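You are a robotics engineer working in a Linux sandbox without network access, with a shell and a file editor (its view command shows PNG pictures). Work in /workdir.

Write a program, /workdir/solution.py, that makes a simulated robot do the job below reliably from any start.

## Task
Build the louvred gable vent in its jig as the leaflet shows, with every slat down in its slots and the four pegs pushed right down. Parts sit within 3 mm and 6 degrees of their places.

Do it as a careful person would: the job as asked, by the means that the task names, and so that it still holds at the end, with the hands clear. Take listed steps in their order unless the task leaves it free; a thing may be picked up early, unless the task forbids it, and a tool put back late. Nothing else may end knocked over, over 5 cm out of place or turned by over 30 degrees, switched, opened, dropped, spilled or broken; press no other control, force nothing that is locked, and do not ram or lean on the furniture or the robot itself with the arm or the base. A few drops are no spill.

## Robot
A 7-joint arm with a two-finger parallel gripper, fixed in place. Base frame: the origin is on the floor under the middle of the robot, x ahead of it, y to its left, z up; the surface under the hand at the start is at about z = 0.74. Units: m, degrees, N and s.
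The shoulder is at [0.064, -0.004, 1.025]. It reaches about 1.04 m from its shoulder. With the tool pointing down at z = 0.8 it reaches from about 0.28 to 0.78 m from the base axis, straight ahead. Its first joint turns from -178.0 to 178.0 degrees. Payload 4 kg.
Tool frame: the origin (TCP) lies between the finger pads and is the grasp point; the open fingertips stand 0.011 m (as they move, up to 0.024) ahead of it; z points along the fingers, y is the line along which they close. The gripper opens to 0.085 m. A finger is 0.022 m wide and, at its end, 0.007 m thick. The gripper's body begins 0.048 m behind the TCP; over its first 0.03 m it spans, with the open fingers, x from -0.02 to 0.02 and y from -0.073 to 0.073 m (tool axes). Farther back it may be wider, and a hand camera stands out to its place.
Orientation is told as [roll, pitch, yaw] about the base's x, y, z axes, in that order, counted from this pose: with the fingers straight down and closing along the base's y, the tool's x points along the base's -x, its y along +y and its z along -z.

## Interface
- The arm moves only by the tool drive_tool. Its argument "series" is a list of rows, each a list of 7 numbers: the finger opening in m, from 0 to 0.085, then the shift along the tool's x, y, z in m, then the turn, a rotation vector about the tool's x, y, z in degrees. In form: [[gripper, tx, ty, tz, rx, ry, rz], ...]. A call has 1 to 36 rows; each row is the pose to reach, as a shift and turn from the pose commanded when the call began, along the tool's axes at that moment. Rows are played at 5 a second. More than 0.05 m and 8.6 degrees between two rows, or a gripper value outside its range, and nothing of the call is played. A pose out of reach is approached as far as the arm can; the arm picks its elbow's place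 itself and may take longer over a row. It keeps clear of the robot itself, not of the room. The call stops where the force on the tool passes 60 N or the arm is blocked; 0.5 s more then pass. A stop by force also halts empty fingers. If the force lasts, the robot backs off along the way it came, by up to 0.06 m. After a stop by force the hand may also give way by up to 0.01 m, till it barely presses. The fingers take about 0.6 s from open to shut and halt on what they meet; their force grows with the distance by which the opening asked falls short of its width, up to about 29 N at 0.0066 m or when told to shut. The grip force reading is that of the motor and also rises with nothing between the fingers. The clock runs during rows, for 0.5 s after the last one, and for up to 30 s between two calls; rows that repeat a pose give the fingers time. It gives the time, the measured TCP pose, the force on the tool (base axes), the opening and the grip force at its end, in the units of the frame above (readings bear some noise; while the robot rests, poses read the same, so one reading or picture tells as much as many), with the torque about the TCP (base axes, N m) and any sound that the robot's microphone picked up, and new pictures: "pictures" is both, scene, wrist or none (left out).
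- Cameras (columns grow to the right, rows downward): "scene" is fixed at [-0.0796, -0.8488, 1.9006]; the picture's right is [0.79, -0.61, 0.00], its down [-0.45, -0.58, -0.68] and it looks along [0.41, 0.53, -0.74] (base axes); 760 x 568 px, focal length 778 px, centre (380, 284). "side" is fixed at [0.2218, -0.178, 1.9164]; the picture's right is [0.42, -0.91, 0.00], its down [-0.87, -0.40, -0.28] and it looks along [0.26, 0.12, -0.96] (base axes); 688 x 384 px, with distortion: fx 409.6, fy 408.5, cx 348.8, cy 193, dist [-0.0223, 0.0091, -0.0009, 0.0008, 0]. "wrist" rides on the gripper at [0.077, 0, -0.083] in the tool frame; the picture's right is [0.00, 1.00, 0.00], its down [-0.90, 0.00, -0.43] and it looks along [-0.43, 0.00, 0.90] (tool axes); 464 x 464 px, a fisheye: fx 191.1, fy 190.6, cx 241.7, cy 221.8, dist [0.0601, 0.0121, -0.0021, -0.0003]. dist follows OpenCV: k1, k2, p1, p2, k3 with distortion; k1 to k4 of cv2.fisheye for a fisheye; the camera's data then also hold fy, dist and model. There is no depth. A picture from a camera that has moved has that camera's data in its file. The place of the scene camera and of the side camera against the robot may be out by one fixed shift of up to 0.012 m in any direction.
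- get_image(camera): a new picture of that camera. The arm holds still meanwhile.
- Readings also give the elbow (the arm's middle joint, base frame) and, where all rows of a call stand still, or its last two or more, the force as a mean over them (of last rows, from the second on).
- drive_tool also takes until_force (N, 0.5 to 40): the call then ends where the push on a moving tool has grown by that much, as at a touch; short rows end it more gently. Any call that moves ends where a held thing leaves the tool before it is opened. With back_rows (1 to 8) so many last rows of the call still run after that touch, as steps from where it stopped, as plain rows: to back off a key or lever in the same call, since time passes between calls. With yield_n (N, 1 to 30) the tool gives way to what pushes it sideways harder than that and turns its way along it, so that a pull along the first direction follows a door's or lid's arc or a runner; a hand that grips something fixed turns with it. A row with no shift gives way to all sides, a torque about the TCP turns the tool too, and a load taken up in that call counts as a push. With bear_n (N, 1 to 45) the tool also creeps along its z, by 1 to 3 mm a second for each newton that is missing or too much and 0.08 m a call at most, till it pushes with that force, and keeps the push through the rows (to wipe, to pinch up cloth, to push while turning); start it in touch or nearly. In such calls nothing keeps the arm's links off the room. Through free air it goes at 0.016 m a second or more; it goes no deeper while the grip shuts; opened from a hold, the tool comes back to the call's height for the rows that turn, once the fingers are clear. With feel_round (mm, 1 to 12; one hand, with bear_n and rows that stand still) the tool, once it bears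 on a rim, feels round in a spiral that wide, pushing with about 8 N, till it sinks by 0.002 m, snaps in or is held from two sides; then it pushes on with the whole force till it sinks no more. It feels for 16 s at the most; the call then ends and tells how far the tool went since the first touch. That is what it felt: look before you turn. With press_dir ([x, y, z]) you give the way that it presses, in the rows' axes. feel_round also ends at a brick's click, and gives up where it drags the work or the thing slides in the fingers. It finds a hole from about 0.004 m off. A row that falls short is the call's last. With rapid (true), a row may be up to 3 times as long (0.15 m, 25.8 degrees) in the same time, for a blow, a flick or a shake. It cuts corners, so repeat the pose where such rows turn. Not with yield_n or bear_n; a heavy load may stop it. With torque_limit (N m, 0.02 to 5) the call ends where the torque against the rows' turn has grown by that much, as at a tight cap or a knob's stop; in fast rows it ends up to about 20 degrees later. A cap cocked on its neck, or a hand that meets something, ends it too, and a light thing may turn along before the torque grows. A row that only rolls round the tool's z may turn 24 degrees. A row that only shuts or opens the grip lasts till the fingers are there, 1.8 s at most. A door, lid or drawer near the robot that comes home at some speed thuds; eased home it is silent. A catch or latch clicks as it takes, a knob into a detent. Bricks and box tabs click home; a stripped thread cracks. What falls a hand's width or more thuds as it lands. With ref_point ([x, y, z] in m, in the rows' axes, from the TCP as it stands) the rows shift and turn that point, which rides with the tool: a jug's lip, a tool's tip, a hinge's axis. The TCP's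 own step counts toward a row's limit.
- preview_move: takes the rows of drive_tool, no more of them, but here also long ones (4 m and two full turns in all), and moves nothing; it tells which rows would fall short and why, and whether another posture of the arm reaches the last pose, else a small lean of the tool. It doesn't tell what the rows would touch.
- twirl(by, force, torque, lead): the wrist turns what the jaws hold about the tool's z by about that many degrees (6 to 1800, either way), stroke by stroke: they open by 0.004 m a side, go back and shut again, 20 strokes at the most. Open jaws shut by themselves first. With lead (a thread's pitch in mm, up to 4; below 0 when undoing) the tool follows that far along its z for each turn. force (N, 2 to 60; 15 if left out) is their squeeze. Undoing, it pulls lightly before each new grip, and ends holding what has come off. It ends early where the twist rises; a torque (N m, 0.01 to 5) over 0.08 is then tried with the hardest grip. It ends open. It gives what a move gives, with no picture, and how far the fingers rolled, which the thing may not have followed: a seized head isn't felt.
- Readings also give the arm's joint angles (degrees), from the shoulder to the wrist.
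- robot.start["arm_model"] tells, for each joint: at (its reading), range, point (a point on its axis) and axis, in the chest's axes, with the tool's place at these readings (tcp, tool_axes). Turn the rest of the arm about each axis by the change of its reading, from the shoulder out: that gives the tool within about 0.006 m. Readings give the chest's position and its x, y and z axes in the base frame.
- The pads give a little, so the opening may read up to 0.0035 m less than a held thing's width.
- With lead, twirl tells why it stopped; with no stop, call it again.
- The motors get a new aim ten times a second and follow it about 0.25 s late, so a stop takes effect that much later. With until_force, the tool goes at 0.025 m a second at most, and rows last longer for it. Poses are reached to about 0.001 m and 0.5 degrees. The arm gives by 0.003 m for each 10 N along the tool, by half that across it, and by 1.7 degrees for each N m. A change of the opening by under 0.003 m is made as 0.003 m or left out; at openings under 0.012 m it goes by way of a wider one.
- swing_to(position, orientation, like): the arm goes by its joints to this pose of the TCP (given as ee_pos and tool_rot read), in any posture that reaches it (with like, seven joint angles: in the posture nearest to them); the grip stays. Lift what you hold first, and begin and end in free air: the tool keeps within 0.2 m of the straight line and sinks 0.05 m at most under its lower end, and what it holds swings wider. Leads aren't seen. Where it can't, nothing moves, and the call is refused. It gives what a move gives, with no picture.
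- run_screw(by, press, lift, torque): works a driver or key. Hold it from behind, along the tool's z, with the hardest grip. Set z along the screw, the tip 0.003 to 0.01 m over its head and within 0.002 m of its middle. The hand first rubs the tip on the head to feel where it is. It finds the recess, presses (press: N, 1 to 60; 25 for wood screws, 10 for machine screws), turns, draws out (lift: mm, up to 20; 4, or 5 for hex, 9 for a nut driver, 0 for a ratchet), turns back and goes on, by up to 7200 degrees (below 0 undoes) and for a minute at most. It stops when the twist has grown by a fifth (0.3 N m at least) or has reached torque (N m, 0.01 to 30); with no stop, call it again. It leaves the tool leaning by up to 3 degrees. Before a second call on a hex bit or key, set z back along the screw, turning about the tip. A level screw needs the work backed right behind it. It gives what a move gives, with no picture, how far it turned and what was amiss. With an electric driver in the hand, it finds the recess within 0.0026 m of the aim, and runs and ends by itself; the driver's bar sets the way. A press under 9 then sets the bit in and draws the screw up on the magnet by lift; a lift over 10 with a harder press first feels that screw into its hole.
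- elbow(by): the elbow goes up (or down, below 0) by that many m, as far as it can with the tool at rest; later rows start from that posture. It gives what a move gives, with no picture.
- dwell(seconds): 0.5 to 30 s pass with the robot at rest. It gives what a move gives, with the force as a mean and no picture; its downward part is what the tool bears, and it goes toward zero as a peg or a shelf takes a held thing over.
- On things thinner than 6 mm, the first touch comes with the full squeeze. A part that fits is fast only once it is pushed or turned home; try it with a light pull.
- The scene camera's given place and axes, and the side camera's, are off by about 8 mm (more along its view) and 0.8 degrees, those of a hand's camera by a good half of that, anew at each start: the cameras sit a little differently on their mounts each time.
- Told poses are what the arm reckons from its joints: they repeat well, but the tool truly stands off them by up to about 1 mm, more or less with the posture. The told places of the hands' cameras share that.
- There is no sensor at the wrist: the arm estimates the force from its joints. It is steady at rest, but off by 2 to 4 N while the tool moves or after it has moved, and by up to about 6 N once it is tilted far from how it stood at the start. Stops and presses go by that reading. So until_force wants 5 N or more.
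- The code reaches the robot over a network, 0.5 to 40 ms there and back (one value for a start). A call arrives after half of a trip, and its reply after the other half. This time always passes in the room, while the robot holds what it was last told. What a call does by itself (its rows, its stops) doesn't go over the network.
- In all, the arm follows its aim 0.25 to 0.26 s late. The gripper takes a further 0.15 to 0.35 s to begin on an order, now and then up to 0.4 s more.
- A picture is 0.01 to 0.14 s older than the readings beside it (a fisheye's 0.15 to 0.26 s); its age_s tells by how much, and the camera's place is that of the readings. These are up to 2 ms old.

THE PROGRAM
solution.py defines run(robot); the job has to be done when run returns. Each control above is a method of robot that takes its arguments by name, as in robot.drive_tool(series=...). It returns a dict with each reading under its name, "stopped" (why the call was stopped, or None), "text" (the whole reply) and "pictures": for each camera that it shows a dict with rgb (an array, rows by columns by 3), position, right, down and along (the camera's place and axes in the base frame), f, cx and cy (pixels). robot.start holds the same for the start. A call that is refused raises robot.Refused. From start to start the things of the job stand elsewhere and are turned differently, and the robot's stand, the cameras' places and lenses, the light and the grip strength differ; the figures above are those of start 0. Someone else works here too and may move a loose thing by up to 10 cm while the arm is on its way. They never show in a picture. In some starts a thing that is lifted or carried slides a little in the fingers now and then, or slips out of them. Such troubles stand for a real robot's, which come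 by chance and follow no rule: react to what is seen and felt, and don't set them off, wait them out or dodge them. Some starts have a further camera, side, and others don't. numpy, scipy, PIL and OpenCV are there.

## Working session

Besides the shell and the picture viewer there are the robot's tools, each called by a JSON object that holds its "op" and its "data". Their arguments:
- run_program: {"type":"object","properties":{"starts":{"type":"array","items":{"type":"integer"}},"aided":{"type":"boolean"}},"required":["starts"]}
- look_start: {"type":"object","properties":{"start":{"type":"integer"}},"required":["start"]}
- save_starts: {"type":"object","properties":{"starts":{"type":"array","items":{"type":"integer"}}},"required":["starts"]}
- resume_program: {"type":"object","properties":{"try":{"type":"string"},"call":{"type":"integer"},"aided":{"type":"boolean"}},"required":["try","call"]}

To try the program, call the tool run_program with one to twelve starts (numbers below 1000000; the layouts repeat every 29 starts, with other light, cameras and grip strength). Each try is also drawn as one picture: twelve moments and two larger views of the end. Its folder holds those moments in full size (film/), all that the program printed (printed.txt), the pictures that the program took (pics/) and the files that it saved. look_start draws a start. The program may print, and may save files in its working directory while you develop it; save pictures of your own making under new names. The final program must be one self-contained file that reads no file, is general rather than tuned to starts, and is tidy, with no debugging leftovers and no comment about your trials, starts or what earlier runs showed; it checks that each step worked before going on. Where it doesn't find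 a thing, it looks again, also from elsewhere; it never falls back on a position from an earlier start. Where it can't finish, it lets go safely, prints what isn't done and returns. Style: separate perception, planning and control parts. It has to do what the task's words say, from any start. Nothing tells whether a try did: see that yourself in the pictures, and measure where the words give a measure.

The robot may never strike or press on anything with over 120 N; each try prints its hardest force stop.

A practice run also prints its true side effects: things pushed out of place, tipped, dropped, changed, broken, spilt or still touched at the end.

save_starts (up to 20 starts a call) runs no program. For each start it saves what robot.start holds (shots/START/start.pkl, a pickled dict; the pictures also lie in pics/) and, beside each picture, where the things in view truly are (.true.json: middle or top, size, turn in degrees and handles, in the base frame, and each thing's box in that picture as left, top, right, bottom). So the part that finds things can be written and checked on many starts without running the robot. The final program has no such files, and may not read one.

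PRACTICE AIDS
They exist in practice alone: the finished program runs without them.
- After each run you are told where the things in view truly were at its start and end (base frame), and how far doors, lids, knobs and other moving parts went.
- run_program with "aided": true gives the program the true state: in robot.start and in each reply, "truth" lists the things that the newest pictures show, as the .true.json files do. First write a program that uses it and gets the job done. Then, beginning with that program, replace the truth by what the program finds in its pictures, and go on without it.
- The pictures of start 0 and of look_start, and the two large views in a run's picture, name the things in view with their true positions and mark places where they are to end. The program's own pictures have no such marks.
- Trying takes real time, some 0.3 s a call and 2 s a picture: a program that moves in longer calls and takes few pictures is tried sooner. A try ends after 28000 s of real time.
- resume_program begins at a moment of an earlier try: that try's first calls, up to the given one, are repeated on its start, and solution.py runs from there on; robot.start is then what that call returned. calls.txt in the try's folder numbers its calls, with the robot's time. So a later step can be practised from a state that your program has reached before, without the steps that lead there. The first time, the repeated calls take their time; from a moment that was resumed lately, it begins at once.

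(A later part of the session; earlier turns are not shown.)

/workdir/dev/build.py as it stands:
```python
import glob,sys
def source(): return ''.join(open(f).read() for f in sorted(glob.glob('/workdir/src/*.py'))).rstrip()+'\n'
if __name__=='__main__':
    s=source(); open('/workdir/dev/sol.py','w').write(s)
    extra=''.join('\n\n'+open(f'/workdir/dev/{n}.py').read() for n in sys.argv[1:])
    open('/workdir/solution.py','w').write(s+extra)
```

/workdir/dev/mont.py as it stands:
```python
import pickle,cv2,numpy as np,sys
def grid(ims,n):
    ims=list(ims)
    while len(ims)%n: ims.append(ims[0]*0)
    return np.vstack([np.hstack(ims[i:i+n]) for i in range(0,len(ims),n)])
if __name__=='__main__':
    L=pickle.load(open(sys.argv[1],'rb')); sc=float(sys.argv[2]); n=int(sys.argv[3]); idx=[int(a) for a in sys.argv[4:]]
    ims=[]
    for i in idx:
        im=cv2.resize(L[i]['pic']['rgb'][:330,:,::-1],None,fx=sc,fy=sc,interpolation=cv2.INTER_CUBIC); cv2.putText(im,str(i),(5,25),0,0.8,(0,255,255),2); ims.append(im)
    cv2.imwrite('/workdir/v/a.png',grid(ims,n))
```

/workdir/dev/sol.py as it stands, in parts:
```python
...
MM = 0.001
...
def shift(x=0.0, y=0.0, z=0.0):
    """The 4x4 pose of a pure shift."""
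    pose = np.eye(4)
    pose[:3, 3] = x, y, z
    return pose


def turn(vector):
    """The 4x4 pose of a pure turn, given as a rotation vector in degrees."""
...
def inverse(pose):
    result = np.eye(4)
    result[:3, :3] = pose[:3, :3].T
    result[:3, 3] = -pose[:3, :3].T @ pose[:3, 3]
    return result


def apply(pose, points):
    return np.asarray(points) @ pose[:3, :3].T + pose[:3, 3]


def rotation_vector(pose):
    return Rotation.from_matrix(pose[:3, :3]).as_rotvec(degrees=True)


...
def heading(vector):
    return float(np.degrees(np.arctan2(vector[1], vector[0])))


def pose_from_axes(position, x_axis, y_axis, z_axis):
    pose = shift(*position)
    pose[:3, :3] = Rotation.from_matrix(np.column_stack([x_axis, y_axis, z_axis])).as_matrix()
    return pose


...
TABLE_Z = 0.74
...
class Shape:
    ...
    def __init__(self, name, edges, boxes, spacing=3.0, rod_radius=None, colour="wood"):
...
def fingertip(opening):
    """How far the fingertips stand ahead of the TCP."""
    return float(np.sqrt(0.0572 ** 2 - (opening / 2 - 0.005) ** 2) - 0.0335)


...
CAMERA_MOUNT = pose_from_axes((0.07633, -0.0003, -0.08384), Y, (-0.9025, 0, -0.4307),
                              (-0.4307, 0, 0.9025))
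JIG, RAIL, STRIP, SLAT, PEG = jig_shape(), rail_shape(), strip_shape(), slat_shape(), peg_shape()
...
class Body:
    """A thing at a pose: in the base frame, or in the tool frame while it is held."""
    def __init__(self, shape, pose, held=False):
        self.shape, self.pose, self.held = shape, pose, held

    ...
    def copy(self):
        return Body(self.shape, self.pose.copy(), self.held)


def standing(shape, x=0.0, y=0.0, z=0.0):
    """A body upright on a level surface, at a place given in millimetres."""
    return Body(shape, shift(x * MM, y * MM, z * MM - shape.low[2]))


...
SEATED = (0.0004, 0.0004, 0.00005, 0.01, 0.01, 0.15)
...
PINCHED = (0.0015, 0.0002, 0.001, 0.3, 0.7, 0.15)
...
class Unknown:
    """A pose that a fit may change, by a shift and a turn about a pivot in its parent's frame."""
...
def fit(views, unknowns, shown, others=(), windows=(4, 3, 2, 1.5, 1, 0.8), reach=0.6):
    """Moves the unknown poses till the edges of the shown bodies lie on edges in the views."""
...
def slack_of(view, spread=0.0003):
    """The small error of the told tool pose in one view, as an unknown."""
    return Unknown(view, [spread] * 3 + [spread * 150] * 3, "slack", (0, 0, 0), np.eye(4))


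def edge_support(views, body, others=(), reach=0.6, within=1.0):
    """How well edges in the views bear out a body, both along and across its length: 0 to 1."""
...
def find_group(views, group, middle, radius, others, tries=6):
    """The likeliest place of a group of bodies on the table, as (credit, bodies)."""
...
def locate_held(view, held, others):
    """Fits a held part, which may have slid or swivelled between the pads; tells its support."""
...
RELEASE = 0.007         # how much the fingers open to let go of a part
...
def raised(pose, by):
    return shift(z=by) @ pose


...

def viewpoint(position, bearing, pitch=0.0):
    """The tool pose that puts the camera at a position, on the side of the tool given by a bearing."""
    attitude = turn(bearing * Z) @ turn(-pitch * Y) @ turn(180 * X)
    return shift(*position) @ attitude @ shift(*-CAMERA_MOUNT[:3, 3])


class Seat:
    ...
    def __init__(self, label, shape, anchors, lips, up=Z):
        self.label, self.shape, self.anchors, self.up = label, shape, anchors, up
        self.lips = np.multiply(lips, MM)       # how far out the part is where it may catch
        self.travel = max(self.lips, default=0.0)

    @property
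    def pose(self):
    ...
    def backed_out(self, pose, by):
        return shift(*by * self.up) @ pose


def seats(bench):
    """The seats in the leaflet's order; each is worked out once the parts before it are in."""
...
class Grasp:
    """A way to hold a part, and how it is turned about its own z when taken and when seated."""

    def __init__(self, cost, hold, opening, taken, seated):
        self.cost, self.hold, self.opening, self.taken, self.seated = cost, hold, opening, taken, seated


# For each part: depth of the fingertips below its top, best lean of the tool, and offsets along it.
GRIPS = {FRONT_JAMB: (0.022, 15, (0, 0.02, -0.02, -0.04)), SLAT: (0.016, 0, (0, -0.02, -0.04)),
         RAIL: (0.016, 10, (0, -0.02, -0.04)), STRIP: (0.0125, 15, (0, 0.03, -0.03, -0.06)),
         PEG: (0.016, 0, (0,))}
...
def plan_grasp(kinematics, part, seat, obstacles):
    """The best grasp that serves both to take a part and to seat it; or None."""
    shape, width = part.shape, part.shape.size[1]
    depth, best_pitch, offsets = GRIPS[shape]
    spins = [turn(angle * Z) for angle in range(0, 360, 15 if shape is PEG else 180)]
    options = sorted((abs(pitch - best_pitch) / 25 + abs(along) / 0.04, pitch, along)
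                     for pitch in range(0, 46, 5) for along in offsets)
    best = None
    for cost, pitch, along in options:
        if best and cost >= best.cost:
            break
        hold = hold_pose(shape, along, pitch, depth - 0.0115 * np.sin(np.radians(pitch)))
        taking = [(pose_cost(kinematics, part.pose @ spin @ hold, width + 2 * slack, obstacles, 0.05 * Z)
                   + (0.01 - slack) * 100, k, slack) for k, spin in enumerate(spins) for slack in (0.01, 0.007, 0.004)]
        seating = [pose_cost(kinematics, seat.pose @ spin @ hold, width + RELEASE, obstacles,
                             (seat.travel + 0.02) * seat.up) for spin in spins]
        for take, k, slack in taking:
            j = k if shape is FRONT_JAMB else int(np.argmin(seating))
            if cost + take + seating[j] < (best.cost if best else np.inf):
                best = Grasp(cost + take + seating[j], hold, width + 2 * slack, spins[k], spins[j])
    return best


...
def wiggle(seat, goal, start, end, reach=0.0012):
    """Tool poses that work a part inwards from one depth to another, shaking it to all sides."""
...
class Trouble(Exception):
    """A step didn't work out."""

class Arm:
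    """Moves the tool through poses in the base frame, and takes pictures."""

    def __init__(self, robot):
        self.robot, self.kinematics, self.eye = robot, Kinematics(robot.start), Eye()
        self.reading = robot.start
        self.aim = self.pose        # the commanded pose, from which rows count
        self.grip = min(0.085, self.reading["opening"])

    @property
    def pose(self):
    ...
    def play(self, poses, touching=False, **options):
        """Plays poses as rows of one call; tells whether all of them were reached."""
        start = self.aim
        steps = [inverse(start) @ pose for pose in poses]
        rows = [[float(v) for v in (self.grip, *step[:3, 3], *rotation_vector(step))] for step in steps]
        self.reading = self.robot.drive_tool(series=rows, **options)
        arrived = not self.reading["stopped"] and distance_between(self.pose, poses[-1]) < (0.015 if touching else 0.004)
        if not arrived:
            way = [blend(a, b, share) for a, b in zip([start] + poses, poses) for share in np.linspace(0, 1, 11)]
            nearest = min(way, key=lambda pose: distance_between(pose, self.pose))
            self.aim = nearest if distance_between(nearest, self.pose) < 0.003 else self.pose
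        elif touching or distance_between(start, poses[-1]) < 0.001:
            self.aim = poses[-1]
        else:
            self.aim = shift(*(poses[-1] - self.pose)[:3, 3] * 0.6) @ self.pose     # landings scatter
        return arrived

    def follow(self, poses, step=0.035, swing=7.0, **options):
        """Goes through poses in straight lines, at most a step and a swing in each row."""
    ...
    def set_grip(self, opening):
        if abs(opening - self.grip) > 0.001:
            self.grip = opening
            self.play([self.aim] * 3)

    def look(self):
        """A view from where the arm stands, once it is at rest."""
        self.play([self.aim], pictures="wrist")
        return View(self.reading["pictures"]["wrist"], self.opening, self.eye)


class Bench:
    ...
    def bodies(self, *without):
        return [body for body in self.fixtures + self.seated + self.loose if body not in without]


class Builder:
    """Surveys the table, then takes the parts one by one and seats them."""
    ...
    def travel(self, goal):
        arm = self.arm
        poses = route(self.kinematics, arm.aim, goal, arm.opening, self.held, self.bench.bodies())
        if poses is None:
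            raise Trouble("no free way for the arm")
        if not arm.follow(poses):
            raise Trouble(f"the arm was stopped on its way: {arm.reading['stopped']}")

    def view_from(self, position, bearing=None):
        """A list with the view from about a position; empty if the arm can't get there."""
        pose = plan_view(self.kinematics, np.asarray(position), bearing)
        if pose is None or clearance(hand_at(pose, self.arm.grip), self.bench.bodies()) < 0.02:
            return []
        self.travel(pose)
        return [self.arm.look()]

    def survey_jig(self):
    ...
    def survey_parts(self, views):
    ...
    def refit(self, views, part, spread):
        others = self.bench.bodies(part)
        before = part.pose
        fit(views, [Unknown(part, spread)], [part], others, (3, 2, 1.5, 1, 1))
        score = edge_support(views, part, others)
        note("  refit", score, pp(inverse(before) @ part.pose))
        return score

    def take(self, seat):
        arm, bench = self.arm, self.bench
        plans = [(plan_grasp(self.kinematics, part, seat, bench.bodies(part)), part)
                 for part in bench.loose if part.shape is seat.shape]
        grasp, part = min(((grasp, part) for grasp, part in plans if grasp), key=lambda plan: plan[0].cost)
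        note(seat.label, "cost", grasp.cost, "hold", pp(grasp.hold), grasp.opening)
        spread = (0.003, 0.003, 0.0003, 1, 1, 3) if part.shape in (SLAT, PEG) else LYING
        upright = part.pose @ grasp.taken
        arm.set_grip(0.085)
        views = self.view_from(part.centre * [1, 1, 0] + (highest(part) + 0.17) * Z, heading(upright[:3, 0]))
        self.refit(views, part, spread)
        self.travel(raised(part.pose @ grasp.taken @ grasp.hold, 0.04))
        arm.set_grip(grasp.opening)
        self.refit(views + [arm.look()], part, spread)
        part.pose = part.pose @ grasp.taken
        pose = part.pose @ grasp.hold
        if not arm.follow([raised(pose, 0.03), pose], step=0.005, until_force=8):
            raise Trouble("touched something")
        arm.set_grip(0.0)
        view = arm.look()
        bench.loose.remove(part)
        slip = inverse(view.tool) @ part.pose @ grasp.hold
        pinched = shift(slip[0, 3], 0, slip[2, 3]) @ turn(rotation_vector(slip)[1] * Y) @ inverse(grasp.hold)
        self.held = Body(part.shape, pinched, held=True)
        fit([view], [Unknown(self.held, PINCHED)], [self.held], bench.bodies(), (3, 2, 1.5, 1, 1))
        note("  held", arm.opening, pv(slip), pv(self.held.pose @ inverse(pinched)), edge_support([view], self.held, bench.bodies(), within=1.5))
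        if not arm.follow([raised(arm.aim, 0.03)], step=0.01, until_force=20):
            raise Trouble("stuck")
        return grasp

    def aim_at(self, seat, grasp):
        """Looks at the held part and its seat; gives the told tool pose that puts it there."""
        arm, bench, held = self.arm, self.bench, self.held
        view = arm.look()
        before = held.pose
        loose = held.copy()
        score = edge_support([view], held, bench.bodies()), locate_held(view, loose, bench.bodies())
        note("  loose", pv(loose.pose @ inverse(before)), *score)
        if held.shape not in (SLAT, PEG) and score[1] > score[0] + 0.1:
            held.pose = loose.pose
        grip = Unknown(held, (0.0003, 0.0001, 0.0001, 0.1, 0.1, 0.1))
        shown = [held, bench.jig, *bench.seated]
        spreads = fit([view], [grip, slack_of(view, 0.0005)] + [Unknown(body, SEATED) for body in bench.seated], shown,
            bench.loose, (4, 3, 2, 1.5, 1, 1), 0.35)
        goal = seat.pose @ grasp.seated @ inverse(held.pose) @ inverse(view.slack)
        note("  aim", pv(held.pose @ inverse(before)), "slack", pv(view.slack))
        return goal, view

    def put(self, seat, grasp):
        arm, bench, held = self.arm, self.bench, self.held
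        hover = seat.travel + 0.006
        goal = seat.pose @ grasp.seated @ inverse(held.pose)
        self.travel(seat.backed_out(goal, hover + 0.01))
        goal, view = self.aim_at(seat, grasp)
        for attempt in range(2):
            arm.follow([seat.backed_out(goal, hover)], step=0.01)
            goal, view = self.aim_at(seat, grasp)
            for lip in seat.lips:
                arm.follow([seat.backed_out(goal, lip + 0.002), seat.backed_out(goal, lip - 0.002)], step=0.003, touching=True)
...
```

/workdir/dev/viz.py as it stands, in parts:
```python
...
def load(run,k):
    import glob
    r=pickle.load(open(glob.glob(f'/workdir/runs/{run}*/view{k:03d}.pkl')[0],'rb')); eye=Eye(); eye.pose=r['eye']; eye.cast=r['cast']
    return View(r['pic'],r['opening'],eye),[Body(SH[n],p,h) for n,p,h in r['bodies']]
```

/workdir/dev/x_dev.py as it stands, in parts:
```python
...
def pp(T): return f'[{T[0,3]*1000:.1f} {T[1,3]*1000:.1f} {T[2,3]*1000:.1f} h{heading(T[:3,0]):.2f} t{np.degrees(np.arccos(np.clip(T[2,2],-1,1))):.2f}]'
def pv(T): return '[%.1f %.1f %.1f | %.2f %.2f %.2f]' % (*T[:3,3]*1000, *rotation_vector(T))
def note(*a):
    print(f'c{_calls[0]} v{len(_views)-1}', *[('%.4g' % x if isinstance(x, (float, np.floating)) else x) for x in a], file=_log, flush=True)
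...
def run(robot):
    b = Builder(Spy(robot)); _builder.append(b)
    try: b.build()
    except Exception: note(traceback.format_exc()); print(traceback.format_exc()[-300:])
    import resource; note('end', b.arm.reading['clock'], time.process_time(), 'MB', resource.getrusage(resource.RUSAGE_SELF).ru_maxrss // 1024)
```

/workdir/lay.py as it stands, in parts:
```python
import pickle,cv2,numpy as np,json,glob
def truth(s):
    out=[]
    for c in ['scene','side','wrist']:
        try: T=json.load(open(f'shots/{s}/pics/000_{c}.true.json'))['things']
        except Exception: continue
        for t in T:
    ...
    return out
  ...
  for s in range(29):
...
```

```bash
cd /workdir/runs; for s in 100 102 104 105 112; do echo == $s; grep -v '^ ' 011_start$s/notes.txt | grep '^c' | tail -n 18 | cut -c1-130 | grep -v Traceback | head -17; done
```

```text
== 100
c72 v28 slat 2 cost 0.3 hold [0.0 0.0 35.7 h0.00 t180.00] 0.022
c75 v29   refit 0.6854 [-0.4 -0.3 -0.2 h-0.15 t0.68]
c78 v30   refit 0.8679 [-0.4 -0.2 -0.4 h0.18 t0.11]
c81 v31   held 0.008 [-0.8 0.2 -0.5 | -0.15 -0.11 -0.06] [-0.8 0.7 2.2 | 0.46 -0.35 -0.01] 0.7237
c84 v32   loose [0.8 -0.2 1.1 | -0.01 -3.65 -0.02] 0.6007 0.7801
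c84 v32   aim [0.1 -0.1 0.0 | -0.05 -0.02 0.01] slack [-0.4 0.3 -0.1 | -0.01 0.03 -0.04]
c86 v33   loose [1.0 -0.1 2.1 | 0.00 -3.72 -0.01] 0.5278 0.7708
c86 v33   aim [0.2 -0.0 0.0 | -0.02 -0.03 0.01] slack [-0.5 0.2 0.1 | -0.00 0.03 -0.02]
c87 v33   lip [-0.6 0.4 59.5 | 0.09 0.12 -0.07] [-1.5   0.5   0.35]
c88 v33   wig [-0.4 0.1 56.6 | 0.09 -0.02 -0.07] [-1.81 -2.4   1.13]
c89 v33   down [0.0 -0.1 8.1 | -0.01 0.12 -0.07] [-3.41 -0.98  0.98] stopped in row 24: the force on the tool changed by as much a
c91 v34   loose [1.2 -0.0 1.9 | -0.01 -4.76 0.04] 0.4498 0.7232
c91 v34   aim [0.1 -0.0 0.0 | -0.01 -0.02 0.06] slack [-0.2 0.0 0.1 | -0.01 0.02 -0.02]
c92 v34   lip [-0.2 0.4 59.2 | 0.06 0.06 -0.08] [-1.6   0.21  0.63]
c93 v34   wig [-1.0 -0.1 56.6 | -0.14 0.06 0.20] [-0.8  -1.91  0.35]
c94 v34   down [-0.0 -0.1 7.8 | -0.14 0.20 0.20] [-0.7  -1.55  0.99] stopped in row 24: the force on the tool changed by as much a
c94 v34 end 223.9 24.08 MB 230
== 102
c51 v21 slat 1 cost 0.3 hold [0.0 0.0 35.7 h0.00 t180.00] 0.022
c54 v22   refit 0.8788 [0.1 0.6 -0.1 h-0.02 t0.07]
c57 v23   refit 0.8622 [0.5 0.1 -0.0 h0.06 t0.16]
c60 v24   held 0.008 [-0.5 -0.3 -0.3 | -0.02 -0.08 -0.11] [0.2 0.3 -1.4 | 0.23 0.62 0.04] 0.7314
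c63 v25   loose [-1.7 -0.0 3.7 | 0.04 3.31 0.03] 0.7313 0.8769
c63 v25   aim [-0.1 -0.0 0.0 | -0.00 0.00 -0.01] slack [-0.3 -0.1 0.1 | -0.00 -0.00 0.00]
c65 v26   loose [-1.7 0.1 3.7 | 0.08 3.32 -0.01] 0.7111 0.9065
c65 v26   aim [0.0 0.0 0.0 | 0.01 -0.01 0.00] slack [-0.3 -0.0 0.0 | -0.00 0.00 -0.02]
c66 v26   lip [0.6 -0.4 59.3 | -0.06 0.12 -0.11] [ 0.5  -0.78 -0.35]
c67 v26   wig [0.3 -0.3 56.6 | 0.44 -0.02 0.03] [ 0.9   0.92 -1.48]
c68 v26   down [0.5 0.4 5.7 | 0.44 -0.02 0.03] [-0.9   0.71  0.14] stopped in row 25: the force on the tool changed by as much as 
c70 v27   loose [-0.6 0.1 2.8 | 0.06 1.99 -0.01] 0.7998 0.85
c70 v27   aim [-0.0 0.0 0.0 | 0.01 0.00 0.01] slack [-0.4 0.1 0.1 | -0.00 0.01 -0.01]
c71 v27   lip [0.6 0.2 60.4 | -0.35 0.05 0.10] [ 0.2  -0.07 -1.06]
c72 v27   wig [0.5 0.1 56.8 | -0.45 0.19 0.25] [-0.1   0.21  0.21]
c73 v27   down [0.0 -0.1 5.6 | -0.35 -0.02 0.17] [ 0.2  -0.64 -0.21] stopped in row 25: the force on the tool changed by as much a
c73 v27 end 181.3 22.63 MB 229
== 104
c114 v42 slat 4 cost 0 hold [0.0 0.0 35.7 h0.00 t180.00] 0.028
c117 v43   refit 0.6967 [0.2 0.2 -0.2 h-0.20 t0.16]
c120 v44   refit 0.7986 [0.1 -0.1 -0.1 h0.13 t0.17]
c123 v45   held 0.0079 [-0.2 0.1 -0.4 | -0.30 -0.30 0.11] [-0.1 0.3 -1.6 | 0.20 0.67 0.22] 0.7554
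c126 v46   loose [-0.2 0.0 0.8 | 0.02 1.14 -0.03] 0.7428 0.7413
c126 v46   aim [-0.1 0.0 -0.0 | 0.01 0.01 -0.01] slack [-0.1 0.1 0.5 | -0.02 -0.01 -0.00]
c128 v47   loose [0.0 0.0 -0.2 | 0.02 0.15 -0.06] 0.7329 0.7321
c128 v47   aim [-0.0 0.0 -0.0 | 0.01 0.00 -0.03] slack [-0.3 -0.1 0.4 | -0.04 0.01 -0.02]
c129 v47   lip [-0.4 0.7 59.7 | -0.04 0.06 -0.17] [-1.27  1.73  3.93]
c130 v47   wig [-0.6 0.2 57.1 | 0.26 0.13 0.46] [-3.61  1.59  3.08]
c131 v47   down [-0.1 0.1 3.1 | 0.06 -0.16 0.18] [-4.68  0.18 13.97] None
c133 v48   loose [0.1 0.1 -0.4 | 0.05 -0.06 -0.04] 0.7029 0.7031
c133 v48   aim [0.0 0.1 -0.0 | 0.03 0.00 0.01] slack [-0.3 0.0 0.3 | -0.02 0.01 -0.03]
c134 v48   lip [-0.3 0.6 60.3 | 0.10 0.13 -0.25] [-1.7   0.96  2.15]
c135 v48   wig [-0.5 -0.3 57.6 | 0.20 0.41 -0.25] [-1.06  0.65  2.75]
c136 v48   down [0.8 -0.7 3.1 | 0.01 -0.23 -0.17] [-3.19  1.61 14.1 ] None
c136 v48 end 313.5 26.37 MB 230
== 105
c31 v14 front jamb cost 0 hold [-6.0 0.0 28.5 h0.00 t165.00] 0.044
c33 v15   refit 0.8843 [-0.5 -0.0 0.0 h0.02 t0.00]
c36 v16   refit 0.9202 [0.3 -0.1 0.1 h-0.02 t0.00]
c39 v17   held 0.0239 [0.4 0.3 -0.2 | 0.02 0.07 0.11] [-0.6 0.4 -0.2 | 0.27 -0.05 0.07] 0.8918
c42 v18   loose [-0.0 0.0 -0.1 | 0.06 0.01 -0.00] 0.9293 0.9314
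c42 v18   aim [-0.0 0.0 -0.0 | 0.02 0.02 -0.00] slack [0.2 0.1 0.0 | -0.00 0.08 -0.04]
c44 v19   loose [-0.2 -0.0 0.4 | 0.01 0.22 0.01] 0.9252 0.9428
c44 v19   aim [-0.0 -0.0 -0.0 | -0.00 -0.00 0.01] slack [0.2 -0.3 0.1 | 0.01 0.10 -0.01]
c45 v19   lip [-0.5 -0.2 11.6 | 0.02 0.45 -0.02] [-0.   -1.84  0.4 ]
c46 v19   wig [-0.1 -0.1 8.7 | -0.08 0.25 -0.14] [-1.84  0.99  0.8 ]
c47 v19   down [0.0 0.0 -0.0 | 0.02 -0.05 -0.12] [-0.99 -1.13 -0.  ] stopped in row 6: the force on the tool changed by as much as
c51 v21   seated [-0.4 0.1 0.5 | -0.18 0.03 -0.02] 0.9175
c51 v21 slat 1 cost 0.3 hold [0.0 0.0 35.7 h0.00 t180.00] 0.022
c54 v22   refit 0.7696 [0.2 0.3 -0.0 h-0.56 t1.05]
c57 v23   refit 0.6635 [0.3 0.1 -0.1 h0.26 t0.13]
c60 v24   held 0.008 [-0.4 0.7 0.1 | -0.29 0.22 -0.12] [0.0 0.4 -0.0 | 0.27 -0.09 0.11] 0.7511
c61 v24 end 139.2 22.89 MB 229
== 112
c157 v56 slat 6 cost 0 hold [0.0 0.0 35.7 h0.00 t180.00] 0.028
c160 v57   refit 0.8507 [0.5 0.1 -0.1 h0.06 t0.11]
c163 v58   refit 0.8802 [-0.1 0.0 -0.1 h0.14 t0.49]
c166 v59   held 0.0079 [-0.2 1.0 -0.3 | -0.01 -0.22 0.21] [0.2 0.2 -1.3 | 0.13 0.48 0.10] 0.7205
c169 v60   loose [1.2 0.2 4.9 | 0.05 -1.22 0.01] 0.2878 0.7331
c169 v60   aim [0.1 0.2 0.0 | 0.07 -0.02 0.09] slack [0.0 -0.0 0.0 | -0.00 -0.00 -0.04]
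c171 v61   loose [1.2 0.1 5.3 | 0.02 -0.56 -0.06] 0.5798 0.7697
c171 v61   aim [0.1 0.1 0.0 | 0.03 -0.02 0.02] slack [0.0 -0.1 -0.2 | 0.01 0.02 0.00]
c172 v61   lip [-0.3 -0.5 59.8 | 0.04 -0.25 -0.18] [-2.8   0.92  1.2 ]
c173 v61   wig [-0.6 -0.5 56.4 | -0.06 -0.18 0.32] [-2.9   1.06  1.91]
c174 v61   down [0.1 -0.6 7.6 | -0.06 -0.32 0.32] [-4.1   0.85  2.83] stopped in row 25: the force on the tool changed by as much 
c176 v62   loose [1.3 0.1 4.3 | 0.03 -1.56 -0.08] 0.6118 0.759
c176 v62   aim [-0.1 0.1 0.0 | 0.03 -0.01 0.03] slack [-0.1 -0.0 -0.0 | 0.01 0.01 0.03]
c177 v62   lip [0.0 -0.2 60.3 | -0.13 0.26 -0.17] [-3.2   0.07  1.63]
c178 v62   wig [-0.2 -0.7 56.7 | 0.27 -0.02 -0.31] [-2.3  -1.06  0.64]
c179 v62   down [0.6 -0.6 7.2 | 0.07 -0.38 -0.24] [-3.5  -0.36  2.05] stopped in row 24: the force on the tool changed by as much 
c179 v62 end 425.2 26.7 MB 229
```

```bash
cd /workdir/runs; grep -h pressed 011_*/notes.txt | cut -c1-100 | head -12; echo; for s in 101 103 107 108 109 110 111; do echo $s $(grep ' down' 011_start$s/notes.txt | awk '{print $6}' | tr '\n' ' '); done; grep -h ' end ' 011_*/notes.txt; tail -n 3 011_start105/trace.txt | cut -c1-900
```

```text
c294 v98   pressed [1.3 0.0 0.1 | -0.10 0.30 -0.10] [-3.0, -1.8, 15.6] None
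c322 v105   pressed [0.9 0.2 0.1 | -0.10 -0.10 0.10] [-3.0, -5.6, 15.5] None
c350 v112   pressed [0.1 0.3 -0.1 | 0.09 -0.20 0.27] [-6.0, -4.5, 21.7] None
c378 v119   pressed [0.9 0.6 0.1 | 0.09 -0.30 0.33] [0.5, -0.5, 0.4] stopped in row 14: the force on
c290 v98   pressed [0.8 -0.1 -0.3 | -0.01 0.30 -0.13] [-2.9, 0.0, 19.9] None
c318 v105   pressed [-0.4 -0.5 -0.2 | -0.01 0.00 0.01] [-4.7, -2.4, 20.1] None
c346 v112   pressed [0.4 0.6 -0.1 | -0.11 -0.10 0.22] [-0.8, 0.1, 0.8] stopped in row 13: the force 
c374 v119   pressed [-0.4 -0.7 -0.4 | 0.39 -0.20 -0.04] [-0.1, -0.2, 1.0] stopped in row 14: the for
c290 v98   pressed [0.3 0.6 0.2 | -0.09 0.10 0.07] [-2.6, -0.5, 13.6] None
c318 v105   pressed [-1.1 0.2 -0.2 | 0.11 0.20 -0.11] [-2.6, -3.7, 17.7] None
c346 v112   pressed [0.8 0.3 0.1 | -0.01 -0.10 0.14] [-3.2, -3.5, 19.8] None
c374 v119   pressed [0.8 -0.5 0.5 | -0.11 -0.20 0.27] [-0.9, -1.3, 21.7] None

101 -0.6 -0.3 -0.7 0.5 -3.2 -3.8 -2.9 -0.5 -0.9 -0.0 0.6 0.1 -0.1 -1.8 -1.0
103 0.9 -1.9 -1.9 -2.3 -2.3 -1.5 -1.8 -0.2 -1.2 -0.0 1.0 -2.6 -3.5 -3.3 -3.8
107 0.2 -1.5 -0.5 -1.1 0.0 -1.9 -2.4 -0.8 -1.2 -0.3 1.0 -0.5 -0.9 -2.2 -2.8
108 0.1 -0.3 2.5 -0.5 -0.0 0.1 0.5 -1.0 -1.2 -0.6 -0.3 -2.5 -3.6 -3.2 -3.3
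109 0.0 -1.3 -0.8 -1.0 -0.4 -1.0 -1.7 -0.7 -0.9 -0.0 -0.1 -1.4 -1.5 -2.7 -3.7
110 6.0 0.6 -0.6 0.2 -0.0 -0.9 -1.9 -2.0 0.3 -1.3 -0.7 0.2 -0.6 -0.4 -2.2 -2.8
111 0.3 0.7 1.4 0.0 0.1 0.7 0.8 -0.3 -0.6 -0.1 0.0 0.6 -0.5 -1.6 -1.3
c94 v34 end 223.9 24.08 MB 230
c380 v119 end 855.2 39.51 MB 230
c73 v27 end 181.3 22.63 MB 229
c376 v119 end 846.6 39.4 MB 228
c136 v48 end 313.5 26.37 MB 230
c61 v24 end 139.2 22.89 MB 229
c376 v119 end 853.7 39.16 MB 230
c374 v119 end 848.1 38.91 MB 230
c376 v119 end 846.4 39.65 MB 229
c386 v120 end 882.9 40.27 MB 231
c375 v119 end 853.1 39.58 MB 230
c179 v62 end 425.2 26.7 MB 229
59 drive_tool {'series': ([0.0, 0.0, 0.0, 0.0, 0.0, 0.0, 0.0], 3)} -> clock: 136.7; ee_pos: [0.2367, 0.671, 0.8112]; tool_rot: [-0.8, -1.1, -136.6]; force: [-1.7, 0.2, 0.9]; mean force: [-1.67, 0.2, 0.69]; ft_torque: [0.16, -0.28, 0.03]; opening: 0.008; grip_force: 33.5; joint angles: [73.2, 67.8, -5.4, 34.1, 3.9, 78.7, -32.7]; elbow: [0.177, 0.3709, 1.1839]; joints allow a turn about the tool's z of: [150.0, -220.0]; chest position: [-0.0002, -0.0001, 1.0249]; chest axes: [[1.0, 0.0, 0.0], [0.0, 1.0, 0.0], [0.0, 0.0, 1.0]]
60 drive_tool {'series': ([0.0, 0.0, 0.0, 0.0, 0.0, 0.0, 0.0], 1), 'pictures': 'wrist'} -> clock: 137.4; ee_pos: [0.2367, 0.671, 0.8112]; tool_rot: [-0.8, -1.1, -136.6]; force: [-1.7, 0.1, 0.7]; mean force: [-1.72, 0.26, 0.71]; ft_torque: [0.17, -0.27, 0.04]; opening: 0.008; grip_force: 33.3; joint angles: [73.2, 67.8, -5.4, 34.1, 3.9, 78.7, -32.7]; elbow: [0.177, 0.3709, 1.1839]; joints allow a turn about the tool's z of: [150.0, -220.0]; chest position: [-0.0002, -0.0001, 1.0249]; chest axes: [[1.0, 0.0, 0.0], [0.0, 1.0, 0.0], [0.0, 0.0, 1.0]]
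61 drive_tool {'series': ([0.0, -0.0006, -0.0004, -0.03, 0.0, 0.0, 0.0], 4), 'until_force': 20} -> clock: 139.2; ee_pos: [0.2367, 0.6709, 0.842]; tool_rot: [-0.8, -1.0, -136.6]; force: [-2.0, -1.5, 0.4]; ft_torque: [0.31, -0.34, 0.0]; opening: 0.0; grip_force: 25.8; joint angles: [73.3, 66.4, -5.4, 31.6, 3.8, 82.6, -32.6]; elbow: [0.1761, 0.368, 1.1941]; joints allow a turn about the tool's z of: [150.0, -220.0]; chest position: [-0.0002, -0.0001, 1.0249]; chest axes: [[1.0, 0.0, 0.0], [0.0, 1.0, 0.0], [0.0, 0.0, 1.0]]; stopped in row 4: the held thing left the tool; the commanded pose is now the measured one
```

```bash
cd /workdir/dev; cat > tr.py <<'E'
from viz import *
import glob,sys
def recs(run):
    for f in sorted(glob.glob(f'/workdir/runs/{run}/view*.pkl')):
        yield int(f[-7:-4]), pickle.load(open(f,'rb'))
def things(r):
    t=r['truth']
    return t['things'] if isinstance(t,dict) else (t or [])
def tool_of(r):
    p=r['pic']; return pose_from_axes(*(p[k] for k in ("position","right","down","along")))@inverse(CAMERA_MOUNT)
if __name__=='__main__':
  for run in sorted(glob.glob('/workdir/runs/'+sys.argv[1]+'*')):
    run=run.split('/')[-1]; line=[]; first=None
    for k,r in recs(run):
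        held=[b for b in r['bodies'] if b[2]]
        if not held: first=None; continue
        n,p,_=held[0]; T=tool_of(r); c=(T@p)[:3,3]
        th=things(r)
        if not th: continue
        t=min(th,key=lambda t:np.linalg.norm(np.array(t['centre'])-c))
        d=(apply(inverse(T),t['centre'])-p[:3,3])*1000
        tilt=np.degrees(np.arccos(abs((T@p)[2,2])))
        if np.abs(d).max()>2.2: line.append(f"v{k} {n[:5]} {np.round(d,1)} tilt {t['tilt']}/{tilt:.0f}")
    print(run,'; '.join(line))
E
python3 tr.py 011_
```

```text
011_start100 v25 slat [ 0.6 -0.7 -2.3] tilt 44/45; v26 slat [ 1.2 -0.7 -2.8] tilt 45/45; v27 slat [ 1.6 -0.1 -2.6] tilt 45/45; v32 slat [ 2.  -0.2  8.9] tilt 44/45; v33 slat [ 1.5 -0.1  9.6] tilt 44/45; v34 slat [ 1.5 -0.4  8.6] tilt 45/45
011_start101 v46 slat [ 1.4 -0.9 -2.5] tilt 45/45; v47 slat [ 1.5 -0.9 -3.1] tilt 45/45; v48 slat [ 1.  -0.8 -2.5] tilt 44/45; v53 slat [ 2.5 -0.8 -2.9] tilt 45/45; v54 slat [ 3.1 -1.2 -3.5] tilt 44/45; v55 slat [ 2.4  0.1 -3. ] tilt 45/45; v60 slat [ 2.3 -0.3 -1.9] tilt 46/45; v62 slat [ 2.  -0.2 -2.5] tilt 45/45; v111 peg [-0.9 -0.5 -2.7] tilt 1/1
011_start102 v25 slat [ 1.6 -0.2  7.2] tilt 45/45; v26 slat [ 1.3 -0.2  7.1] tilt 44/44; v27 slat [ 1.3 -0.   7.2] tilt 45/45
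011_start103 v97 peg [-1.5  0.3 -3.3] tilt 1/0; v104 peg [-1.2  0.  -3.5] tilt 0/0; v111 peg [-1.7 -0.1 -3.5] tilt 2/0; v118 peg [-1.7  0.5 -3.7] tilt 1/0
011_start104 v46 slat [0.  0.4 3.8] tilt 45/45; v47 slat [0.  0.2 3.8] tilt 44/45; v48 slat [-0.8 -0.2  4. ] tilt 45/45
011_start105 
011_start107 v111 peg [ 0.1 -0.8 -3.4] tilt 2/0; v118 peg [-1.4 -0.6 -3.5] tilt 1/1
011_start108 v32 slat [0.4 0.4 2.8] tilt 45/45; v33 slat [0.1 0.4 3. ] tilt 45/45; v34 slat [0.6 0.1 2.7] tilt 45/45; v97 peg [-1.5  0.1 -3.4] tilt 2/0; v104 peg [-1.8  0.  -4.3] tilt 2/0; v111 peg [-2.1 -0.  -4. ] tilt 2/1; v118 peg [-1.2  0.6 -4.5] tilt 1/0
011_start109 v111 peg [-0.7 -0.9 -3.9] tilt 2/0; v118 peg [-0.2 -0.4 -4.1] tilt 0/0
011_start110 v54 slat [ 0.4  0.1 -2.4] tilt 44/45; v55 slat [ 0.7  0.9 -2.7] tilt 44/45; v56 slat [ 0.2 -0.1 -2.4] tilt 45/45; v61 slat [ 0.1  0.5 -2.5] tilt 45/45; v62 slat [ 0.9  0.4 -2.7] tilt 45/45; v63 slat [-0.1  0.2 -2.6] tilt 45/45; v112 peg [-0.9 -0.6 -3.1] tilt 1/0; v119 peg [-1.  0. -3.] tilt 1/1
011_start111 v33 slat [-0.8 -0.1  2.3] tilt 44/45; v111 peg [-1.6  0.2 -2.7] tilt 2/0
011_start112 v60 slat [ 1.3 -0.1  7.7] tilt 45/45; v61 slat [ 1.2 -0.2  7.5] tilt 45/45; v62 slat [ 1.3 -0.4  8.5] tilt 45/45
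```

```bash
cd /workdir/dev; cat > t21.py <<'E'
from tr import *
import sys; sys.path.insert(0,'/workdir'); import os; os.chdir('/workdir')
from lay import truth
for run in sorted(glob.glob('/workdir/runs/011*')):
    run=run.split('/')[-1]; s=int(run.split('start')[1]); T0=truth(s%29); seen=set(); out=[]
    for k,r in recs(run):
        if k>16: break
        for t in things(r):
            same=[o for o in T0 if o['name']==t['name']]
            if not same: continue
            d=min(np.linalg.norm(np.array(o['centre'])-t['centre']) for o in same)
            if d>0.003 and t['name'] not in seen: seen.add(t['name']); out.append((k,t['name'],round(d,3)))
    print(run,out)
for run,ks in (('011_start102',(23,24,25,26)),('011_start112',(58,59,60,61)),('011_start100',(30,31,32,33)),('011_start104',(44,45,46,47))):
    for k,r in recs(run):
        if k in ks:
            T=tool_of(r); c=apply(T,(0,0,0.035)); t=min(things(r),key=lambda t:np.linalg.norm(np.array(t['centre'])-c))
            print(run,k,apply(inverse(T),t['centre'])*1000,t['yaw'],t['tilt'],t['foot_top_z'],round(heading(T[:3,0]),1),round(np.degrees(np.arcsin(T[2,0])),1))
E
python3 t21.py; grep -h "slat . cost" ../runs/011_start{102,112,100,104}/notes.txt | tail -3; grep -B1 -A3 'v5[34]' ../runs/011_start101/notes.txt | head -5 | cut -c1-150;  grep -A12 'front jamb cost' ../runs/011_start110/notes.txt | cut -c1-150
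```

```text
011_start100 []
011_start101 []
011_start102 []
011_start103 []
011_start104 []
011_start105 []
011_start107 []
011_start108 []
011_start109 []
011_start110 []
011_start111 []
011_start112 []
011_start102 23 [ 0.29 -1.28 73.75] -66.0 0 [0.748, 0.804] 24.3 -0.4
011_start102 24 [ 0.23 -0.88 34.76] -66.0 0 [0.748, 0.804] 24.4 0.1
011_start102 25 [ 1.63  0.03 41.21] -90.0 45 [0.805, 0.851] 0.5 -0.2
011_start102 26 [ 1.24 -0.01 41.1 ] -90.0 44 [0.798, 0.844] 0.5 -0.2
011_start112 58 [ 0.64  1.55 74.4 ] -68.0 0 [0.748, 0.804] 21.9 -0.0
011_start112 59 [-0.05  0.26 35.  ] -68.0 0 [0.748, 0.804] 22.4 0.7
011_start112 60 [ 1.38 -0.04 41.77] -90.0 45 [0.804, 0.85] 0.6 -0.4
011_start112 61 [ 1.4   0.03 41.58] -90.0 45 [0.797, 0.843] 0.1 0.0
011_start100 30 [ 0.03  0.28 74.74] -118.0 0 [0.748, 0.804] -27.7 -0.7
011_start100 31 [ 0.02  0.12 34.52] -118.0 1 [0.748, 0.804] -28.1 -0.7
011_start100 32 [ 0.17  0.21 46.24] -90.0 44 [0.803, 0.851] -0.2 0.2
011_start100 33 [-0.31  0.23 47.01] -90.0 44 [0.796, 0.845] -0.2 0.6
011_start104 44 [ 0.67  0.59 75.08] -46.0 0 [0.748, 0.804] 43.4 -0.6
011_start104 45 [-0.23  0.54 34.99] -46.0 1 [0.748, 0.804] 43.9 -0.2
011_start104 46 [-0.08  0.61 37.54] -45.0 45 [0.809, 0.854] 45.4 -0.2
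011_start104 47 [-0.19  0.43 37.48] -45.0 44 [0.801, 0.847] 45.4 0.1
c72 v28 slat 2 cost 0.3 hold [0.0 0.0 35.7 h0.00 t180.00] 0.022
c93 v35 slat 3 cost 0.3 hold [0.0 0.0 35.7 h0.00 t180.00] 0.022
c114 v42 slat 4 cost 0 hold [0.0 0.0 35.7 h0.00 t180.00] 0.028
c148 v52   held 0.0081 [-0.8 0.4 0.2 | -0.21 -0.10 -0.19] [-0.5 0.7 2.0 | 0.35 -0.51 0.11] 0.7024
c151 v53   loose [0.3 0.1 -10.6 | -0.04 1.33 0.07] 0.3288 0.6975
c151 v53   aim [0.1 -0.2 -0.0 | -0.05 0.01 -0.06] slack [0.4 0.1 0.4 | 0.04 0.05 0.03]
c153 v54   loose [2.1 0.2 -9.6 | -0.03 0.29 0.09] 0.2277 0.7368
c153 v54   aim [-0.1 -0.2 -0.0 | -0.05 0.01 -0.08] slack [0.3 -0.2 0.2 | 0.03 0.02 0.04]
c31 v14 front jamb cost 0.5 hold [-26.0 0.0 28.5 h0.00 t165.00] 0.044
c33 v15   refit 0.9456 [0.3 -0.1 -0.0 h-0.06 t0.00]
c36 v16   refit 0.9733 [-0.0 -0.0 -0.1 h0.01 t0.00]
c39 v17   held 0.0241 [0.0 -0.8 0.4 | -0.02 0.22 -0.20] [0.1 0.3 0.1 | 0.30 0.01 -0.22] 0.9581
c43 v18   loose [-0.1 0.0 0.4 | 0.02 0.17 -0.02] 0.9273 0.9152
c43 v18   aim [0.1 0.0 0.0 | 0.01 0.01 -0.02] slack [0.2 0.1 -0.3 | 0.03 0.06 0.04]
c45 v19   loose [-0.2 0.0 0.4 | 0.08 0.25 -0.00] 0.9419 0.9437
c45 v19   aim [-0.0 0.0 0.0 | 0.02 0.02 -0.01] slack [0.2 -0.0 -0.3 | 0.03 0.06 -0.01]
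c46 v19   lip [0.1 -0.2 12.0 | -0.50 -0.42 -0.25] [-0.57  0.14 -0.3 ]
c47 v19   wig [-0.6 -0.4 8.3 | -0.21 -0.02 -0.07] [-0.64  0.35 -0.9 ]
c48 v19   down [-0.7 0.1 6.0 | -0.21 -0.12 0.03] [-1.27  0.57  0.6 ] stopped in row 5: the force on the tool changed by as much as was asked; the comm
c50 v20   loose [-0.8 -0.0 -0.4 | -0.05 2.14 0.08] 0.4685 0.9352
c50 v20   aim [-0.8 -0.0 -0.4 | -0.05 2.14 0.09] slack [0.4 0.0 -0.3 | 0.02 0.06 0.02]
```

```bash
cd /workdir; python3 - <<'E'
def sub(f,a,b):
    s=open(f).read(); assert s.count(a)==1,(f,a,s.count(a)); open(f,'w').write(s.replace(a,b))
f='src/40_control.py'
sub(f,'''class Arm:
''','''class Slipped(Trouble):
    """The held part has left the fingers."""


class Arm:
''')
sub(f,'''        self.grip = min(0.085, self.reading["opening"])
''','''        self.grip = min(0.085, self.reading["opening"])
        self.holding = 0.0          # the width of what is held
''')
sub(f,'''        return arrived

''','''        if self.opening < self.holding - 0.0035:
            self.holding = 0.0
            raise Slipped("the part slipped out of the fingers")
        return arrived

''')
sub(f,'''            self.grip = opening
''','''            self.grip, self.holding = opening, 0.0
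''')
f='src/50_job.py'
s=open(f).read()
a=s.index('        arm.set_grip(0.0)\n        view = arm.look()')
s=s[:a]+'''        arm.set_grip(0.0)
        view = arm.look()
        bench.loose.remove(part)
        slip = inverse(view.tool) @ part.pose @ grasp.hold
        pinched = shift(slip[0, 3], 0, slip[2, 3]) @ turn(rotation_vector(slip)[1] * Y) @ inverse(grasp.hold)
        self.held, self.origin = Body(part.shape, pinched, held=True), part
        arm.holding = arm.opening
        if part.shape not in (SLAT, PEG):
            fit([view], [Unknown(self.held, PINCHED)], [self.held], bench.bodies(), (3, 2, 1.5, 1, 1))
        note("  held", arm.opening, pv(slip), pv(self.held.pose @ inverse(pinched)), edge_support([view], self.held, bench.bodies(), within=1.5))
        if not arm.follow([raised(arm.aim, 0.03)], step=0.01, until_force=20):
            raise Trouble("stuck")
        return grasp

    def aim_at(self, seat, grasp):
        """Looks at the held part and its seat; gives the told tool pose that puts it there."""
        arm, bench, held = self.arm, self.bench, self.held
        view = arm.look()
        before = held.pose
        loose = held.copy()
        score = edge_support([view], held, bench.bodies()), locate_held(view, loose, bench.bodies())
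        note("  loose", pv(loose.pose @ inverse(before)), *score)
        if held.shape not in (SLAT, PEG) and score[1] > score[0] + 0.05:
            held.pose = loose.pose
        grip = Unknown(held, (0.0003, 0.0001, 0.0001, 0.1, 0.1, 0.1))
        shown = [held, bench.jig, *bench.seated]
        spreads = fit([view], [grip, slack_of(view, 0.0005)] + [Unknown(body, SEATED) for body in bench.seated], shown,
            bench.loose, (4, 3, 2, 1.5, 1, 1), 0.35)
        goal = seat.pose @ grasp.seated @ inverse(held.pose) @ inverse(view.slack)
        note("  aim", pv(held.pose @ inverse(before)), "slack", pv(view.slack))
        return goal

    def insert(self, seat, goal):
        """Works the held part in as far as it goes; tells how far it then stands out."""
        arm = self.arm

        def height():
            return float((arm.pose - goal)[:3, 3] @ seat.up)

        def work_in(start):
            arm.play(wiggle(seat, goal, start, start - 0.004), touching=True)
            note("  wig", start / MM, height() / MM, arm.reading["force"])
            return height() < start - 0.0015

        for lip in seat.lips:
            if height() > lip - 0.002:
                arm.follow([seat.backed_out(goal, lip - 0.001)], step=0.003, until_force=8, touching=True)
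                if not work_in(min(height(), lip + 0.016) - 0.001 if arm.reading["stopped"] else lip - 0.001):
                    return height()
        for _ in range(3):
            arm.follow([seat.backed_out(goal, -0.012)], step=0.0025, until_force=20 if seat.shape is PEG else 10, touching=True)
            if height() < seat.slack or not work_in(height() - 0.001):
                break
        return height()

    def press(self, seat, grasp, force):
        """Pushes a part home with the shut fingertips; tells how far it then stands out."""
        arm = self.arm
        top = seat.pose @ grasp.seated @ touch_pose(seat.shape, grasp.pitch)
        arm.follow([seat.backed_out(arm.aim, 0.03)], step=0.01)
        arm.set_grip(0.0)
        arm.follow([seat.backed_out(top, 0.016), seat.backed_out(top, -0.02)], step=0.002, until_force=force, touching=True)
        height = float((arm.pose - top)[:3, 3] @ seat.up)
        note("  pressed", height / MM, arm.reading["force"], arm.reading["stopped"])
        return height

    def put(self, seat, grasp):
        arm, bench, held = self.arm, self.bench, self.held
        goal = seat.pose @ grasp.seated @ inverse(held.pose)
        self.travel(seat.backed_out(goal, seat.travel + 0.025))
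        goal = self.aim_at(seat, grasp)
        for attempt in range(4):
            arm.follow([seat.backed_out(goal, seat.travel + (0.016 if held.shape in (SLAT, PEG) else 0.008))], step=0.01)
            goal = self.aim_at(seat, grasp)
            height = self.insert(seat, goal)
            note("  down", height / MM, arm.reading["force"])
            if height < seat.slack:
                break
        else:
            raise Trouble("jammed")
        view = arm.look()
        arm.set_grip(held.shape.size[1] + RELEASE)
        part, self.held = Body(held.shape, seat.pose), None
        bench.seated.append(part)
        if part.shape in (PEG, SLAT):
            self.press(seat, grasp, 25 if part.shape is PEG else 10)
        arm.follow([seat.backed_out(arm.aim, 0.04)], step=0.01)
        view = arm.look()
        fit([view], [Unknown(part, (0.002,) * 3 + (1,) * 3), slack_of(view, 0.0005)], [bench.jig, *bench.seated], bench.loose, (3, 2, 1.5, 1, 1), 0.35)
        note("  seated", pv(inverse(seat.pose) @ part.pose), edge_support([view], part, bench.bodies()))
        part.pose = seat.pose

    def recover(self):
        arm, bench = self.arm, self.bench
        where = arm.pose @ self.held.pose
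        self.held = None
        note("SLIP", self.origin.shape.name, pp(where), "from", pp(self.origin.pose), arm.reading["text"][-200:].replace("\\n", ";"))
        arm.follow([raised(arm.aim, 0.05)])
        arm.set_grip(0.085)
        views = []
        for x, y, z in ((0, 0, 0.24), (0.09, 0, 0.24), (0, 0.09, 0.24), (-0.09, 0, 0.24), (0, -0.09, 0.24)):
            views += self.view_from(np.array([where[0, 3] + x, where[1, 3] + y, TABLE_Z + z]))
        part = self.origin
        if part.shape in (SLAT, PEG):
            score = self.refit(views, part, (0.003, 0.003, 0.0003, 1, 1, 3))
        else:
            score, (part,) = find_group(views, [standing(part.shape)], where[:3, 3], 0.3, bench.bodies())
        note("  refound", score, pp(part.pose))
        if score < 0.55:
            raise Trouble("lost")
        bench.loose.append(part)

    def build(self):
        self.survey_parts(self.survey_jig())
        for seat in seats(self.bench):
            for attempt in range(4):
                try:
                    self.put(seat, self.take(seat))
                    break
                except Slipped:
                    self.recover()
        self.arm.follow([raised(self.arm.aim, 0.1)])


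def run(robot):
    Builder(robot).build()
'''
open(f,'w').write(s)
f='src/35_plans.py'
sub(f,'''        self.travel = max(self.lips, default=0.0)
''','''        self.travel = max(self.lips, default=0.0)
        self.slack = 0.016 if shape in (SLAT, PEG) else 0.0035
''')
sub(f,'''    def __init__(self, cost, hold, opening, taken, seated):
        self.cost, self.hold, self.opening, self.taken, self.seated = cost, hold, opening, taken, seated
''','''    def __init__(self, cost, hold, pitch, opening, taken, seated):
        self.cost, self.hold, self.pitch, self.opening = cost, hold, pitch, opening
        self.taken, self.seated = taken, seated
''')
sub(f,'Grasp(cost + take + seating[j], hold, width','Grasp(cost + take + seating[j], hold, pitch, width')
sub(f,'SLAT: (0.016, 0,','SLAT: (0.02, 0,')
sub(f,'RAIL: (0.016, 10,','RAIL: (0.02, 10,')
f='src/30_planning.py'
sub(f,'''def viewpoint(''','''def touch_pose(shape, pitch):
    """The tool's pose in a part's frame at which the shut fingertips touch the middle of its top."""
    corner = shift(z=shape.high[2]) @ turn(-pitch * Y) @ turn(180 * X)
    return corner @ shift(0.01 if pitch else 0, 0, -fingertip(0.0))


def viewpoint(''')
f='dev/x_dev.py'
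sub(f,"print(traceback.format_exc()[-300:])","print(traceback.format_exc().splitlines()[-1])")
E
cd dev; python3 build.py x_dev; python3 -c "
from sol import *
for p in (0,20):
    T=touch_pose(SLAT,p); print(np.round(apply(T,[(0.01,0,fingertip(0)),(-0.01,0,fingertip(0))])*1000,1))"
```

```text
[[ 10.   0.  28.]
 [-10.   0.  28.]]
[[18.8  0.  34.8]
 [ 0.   0.  28. ]]
```

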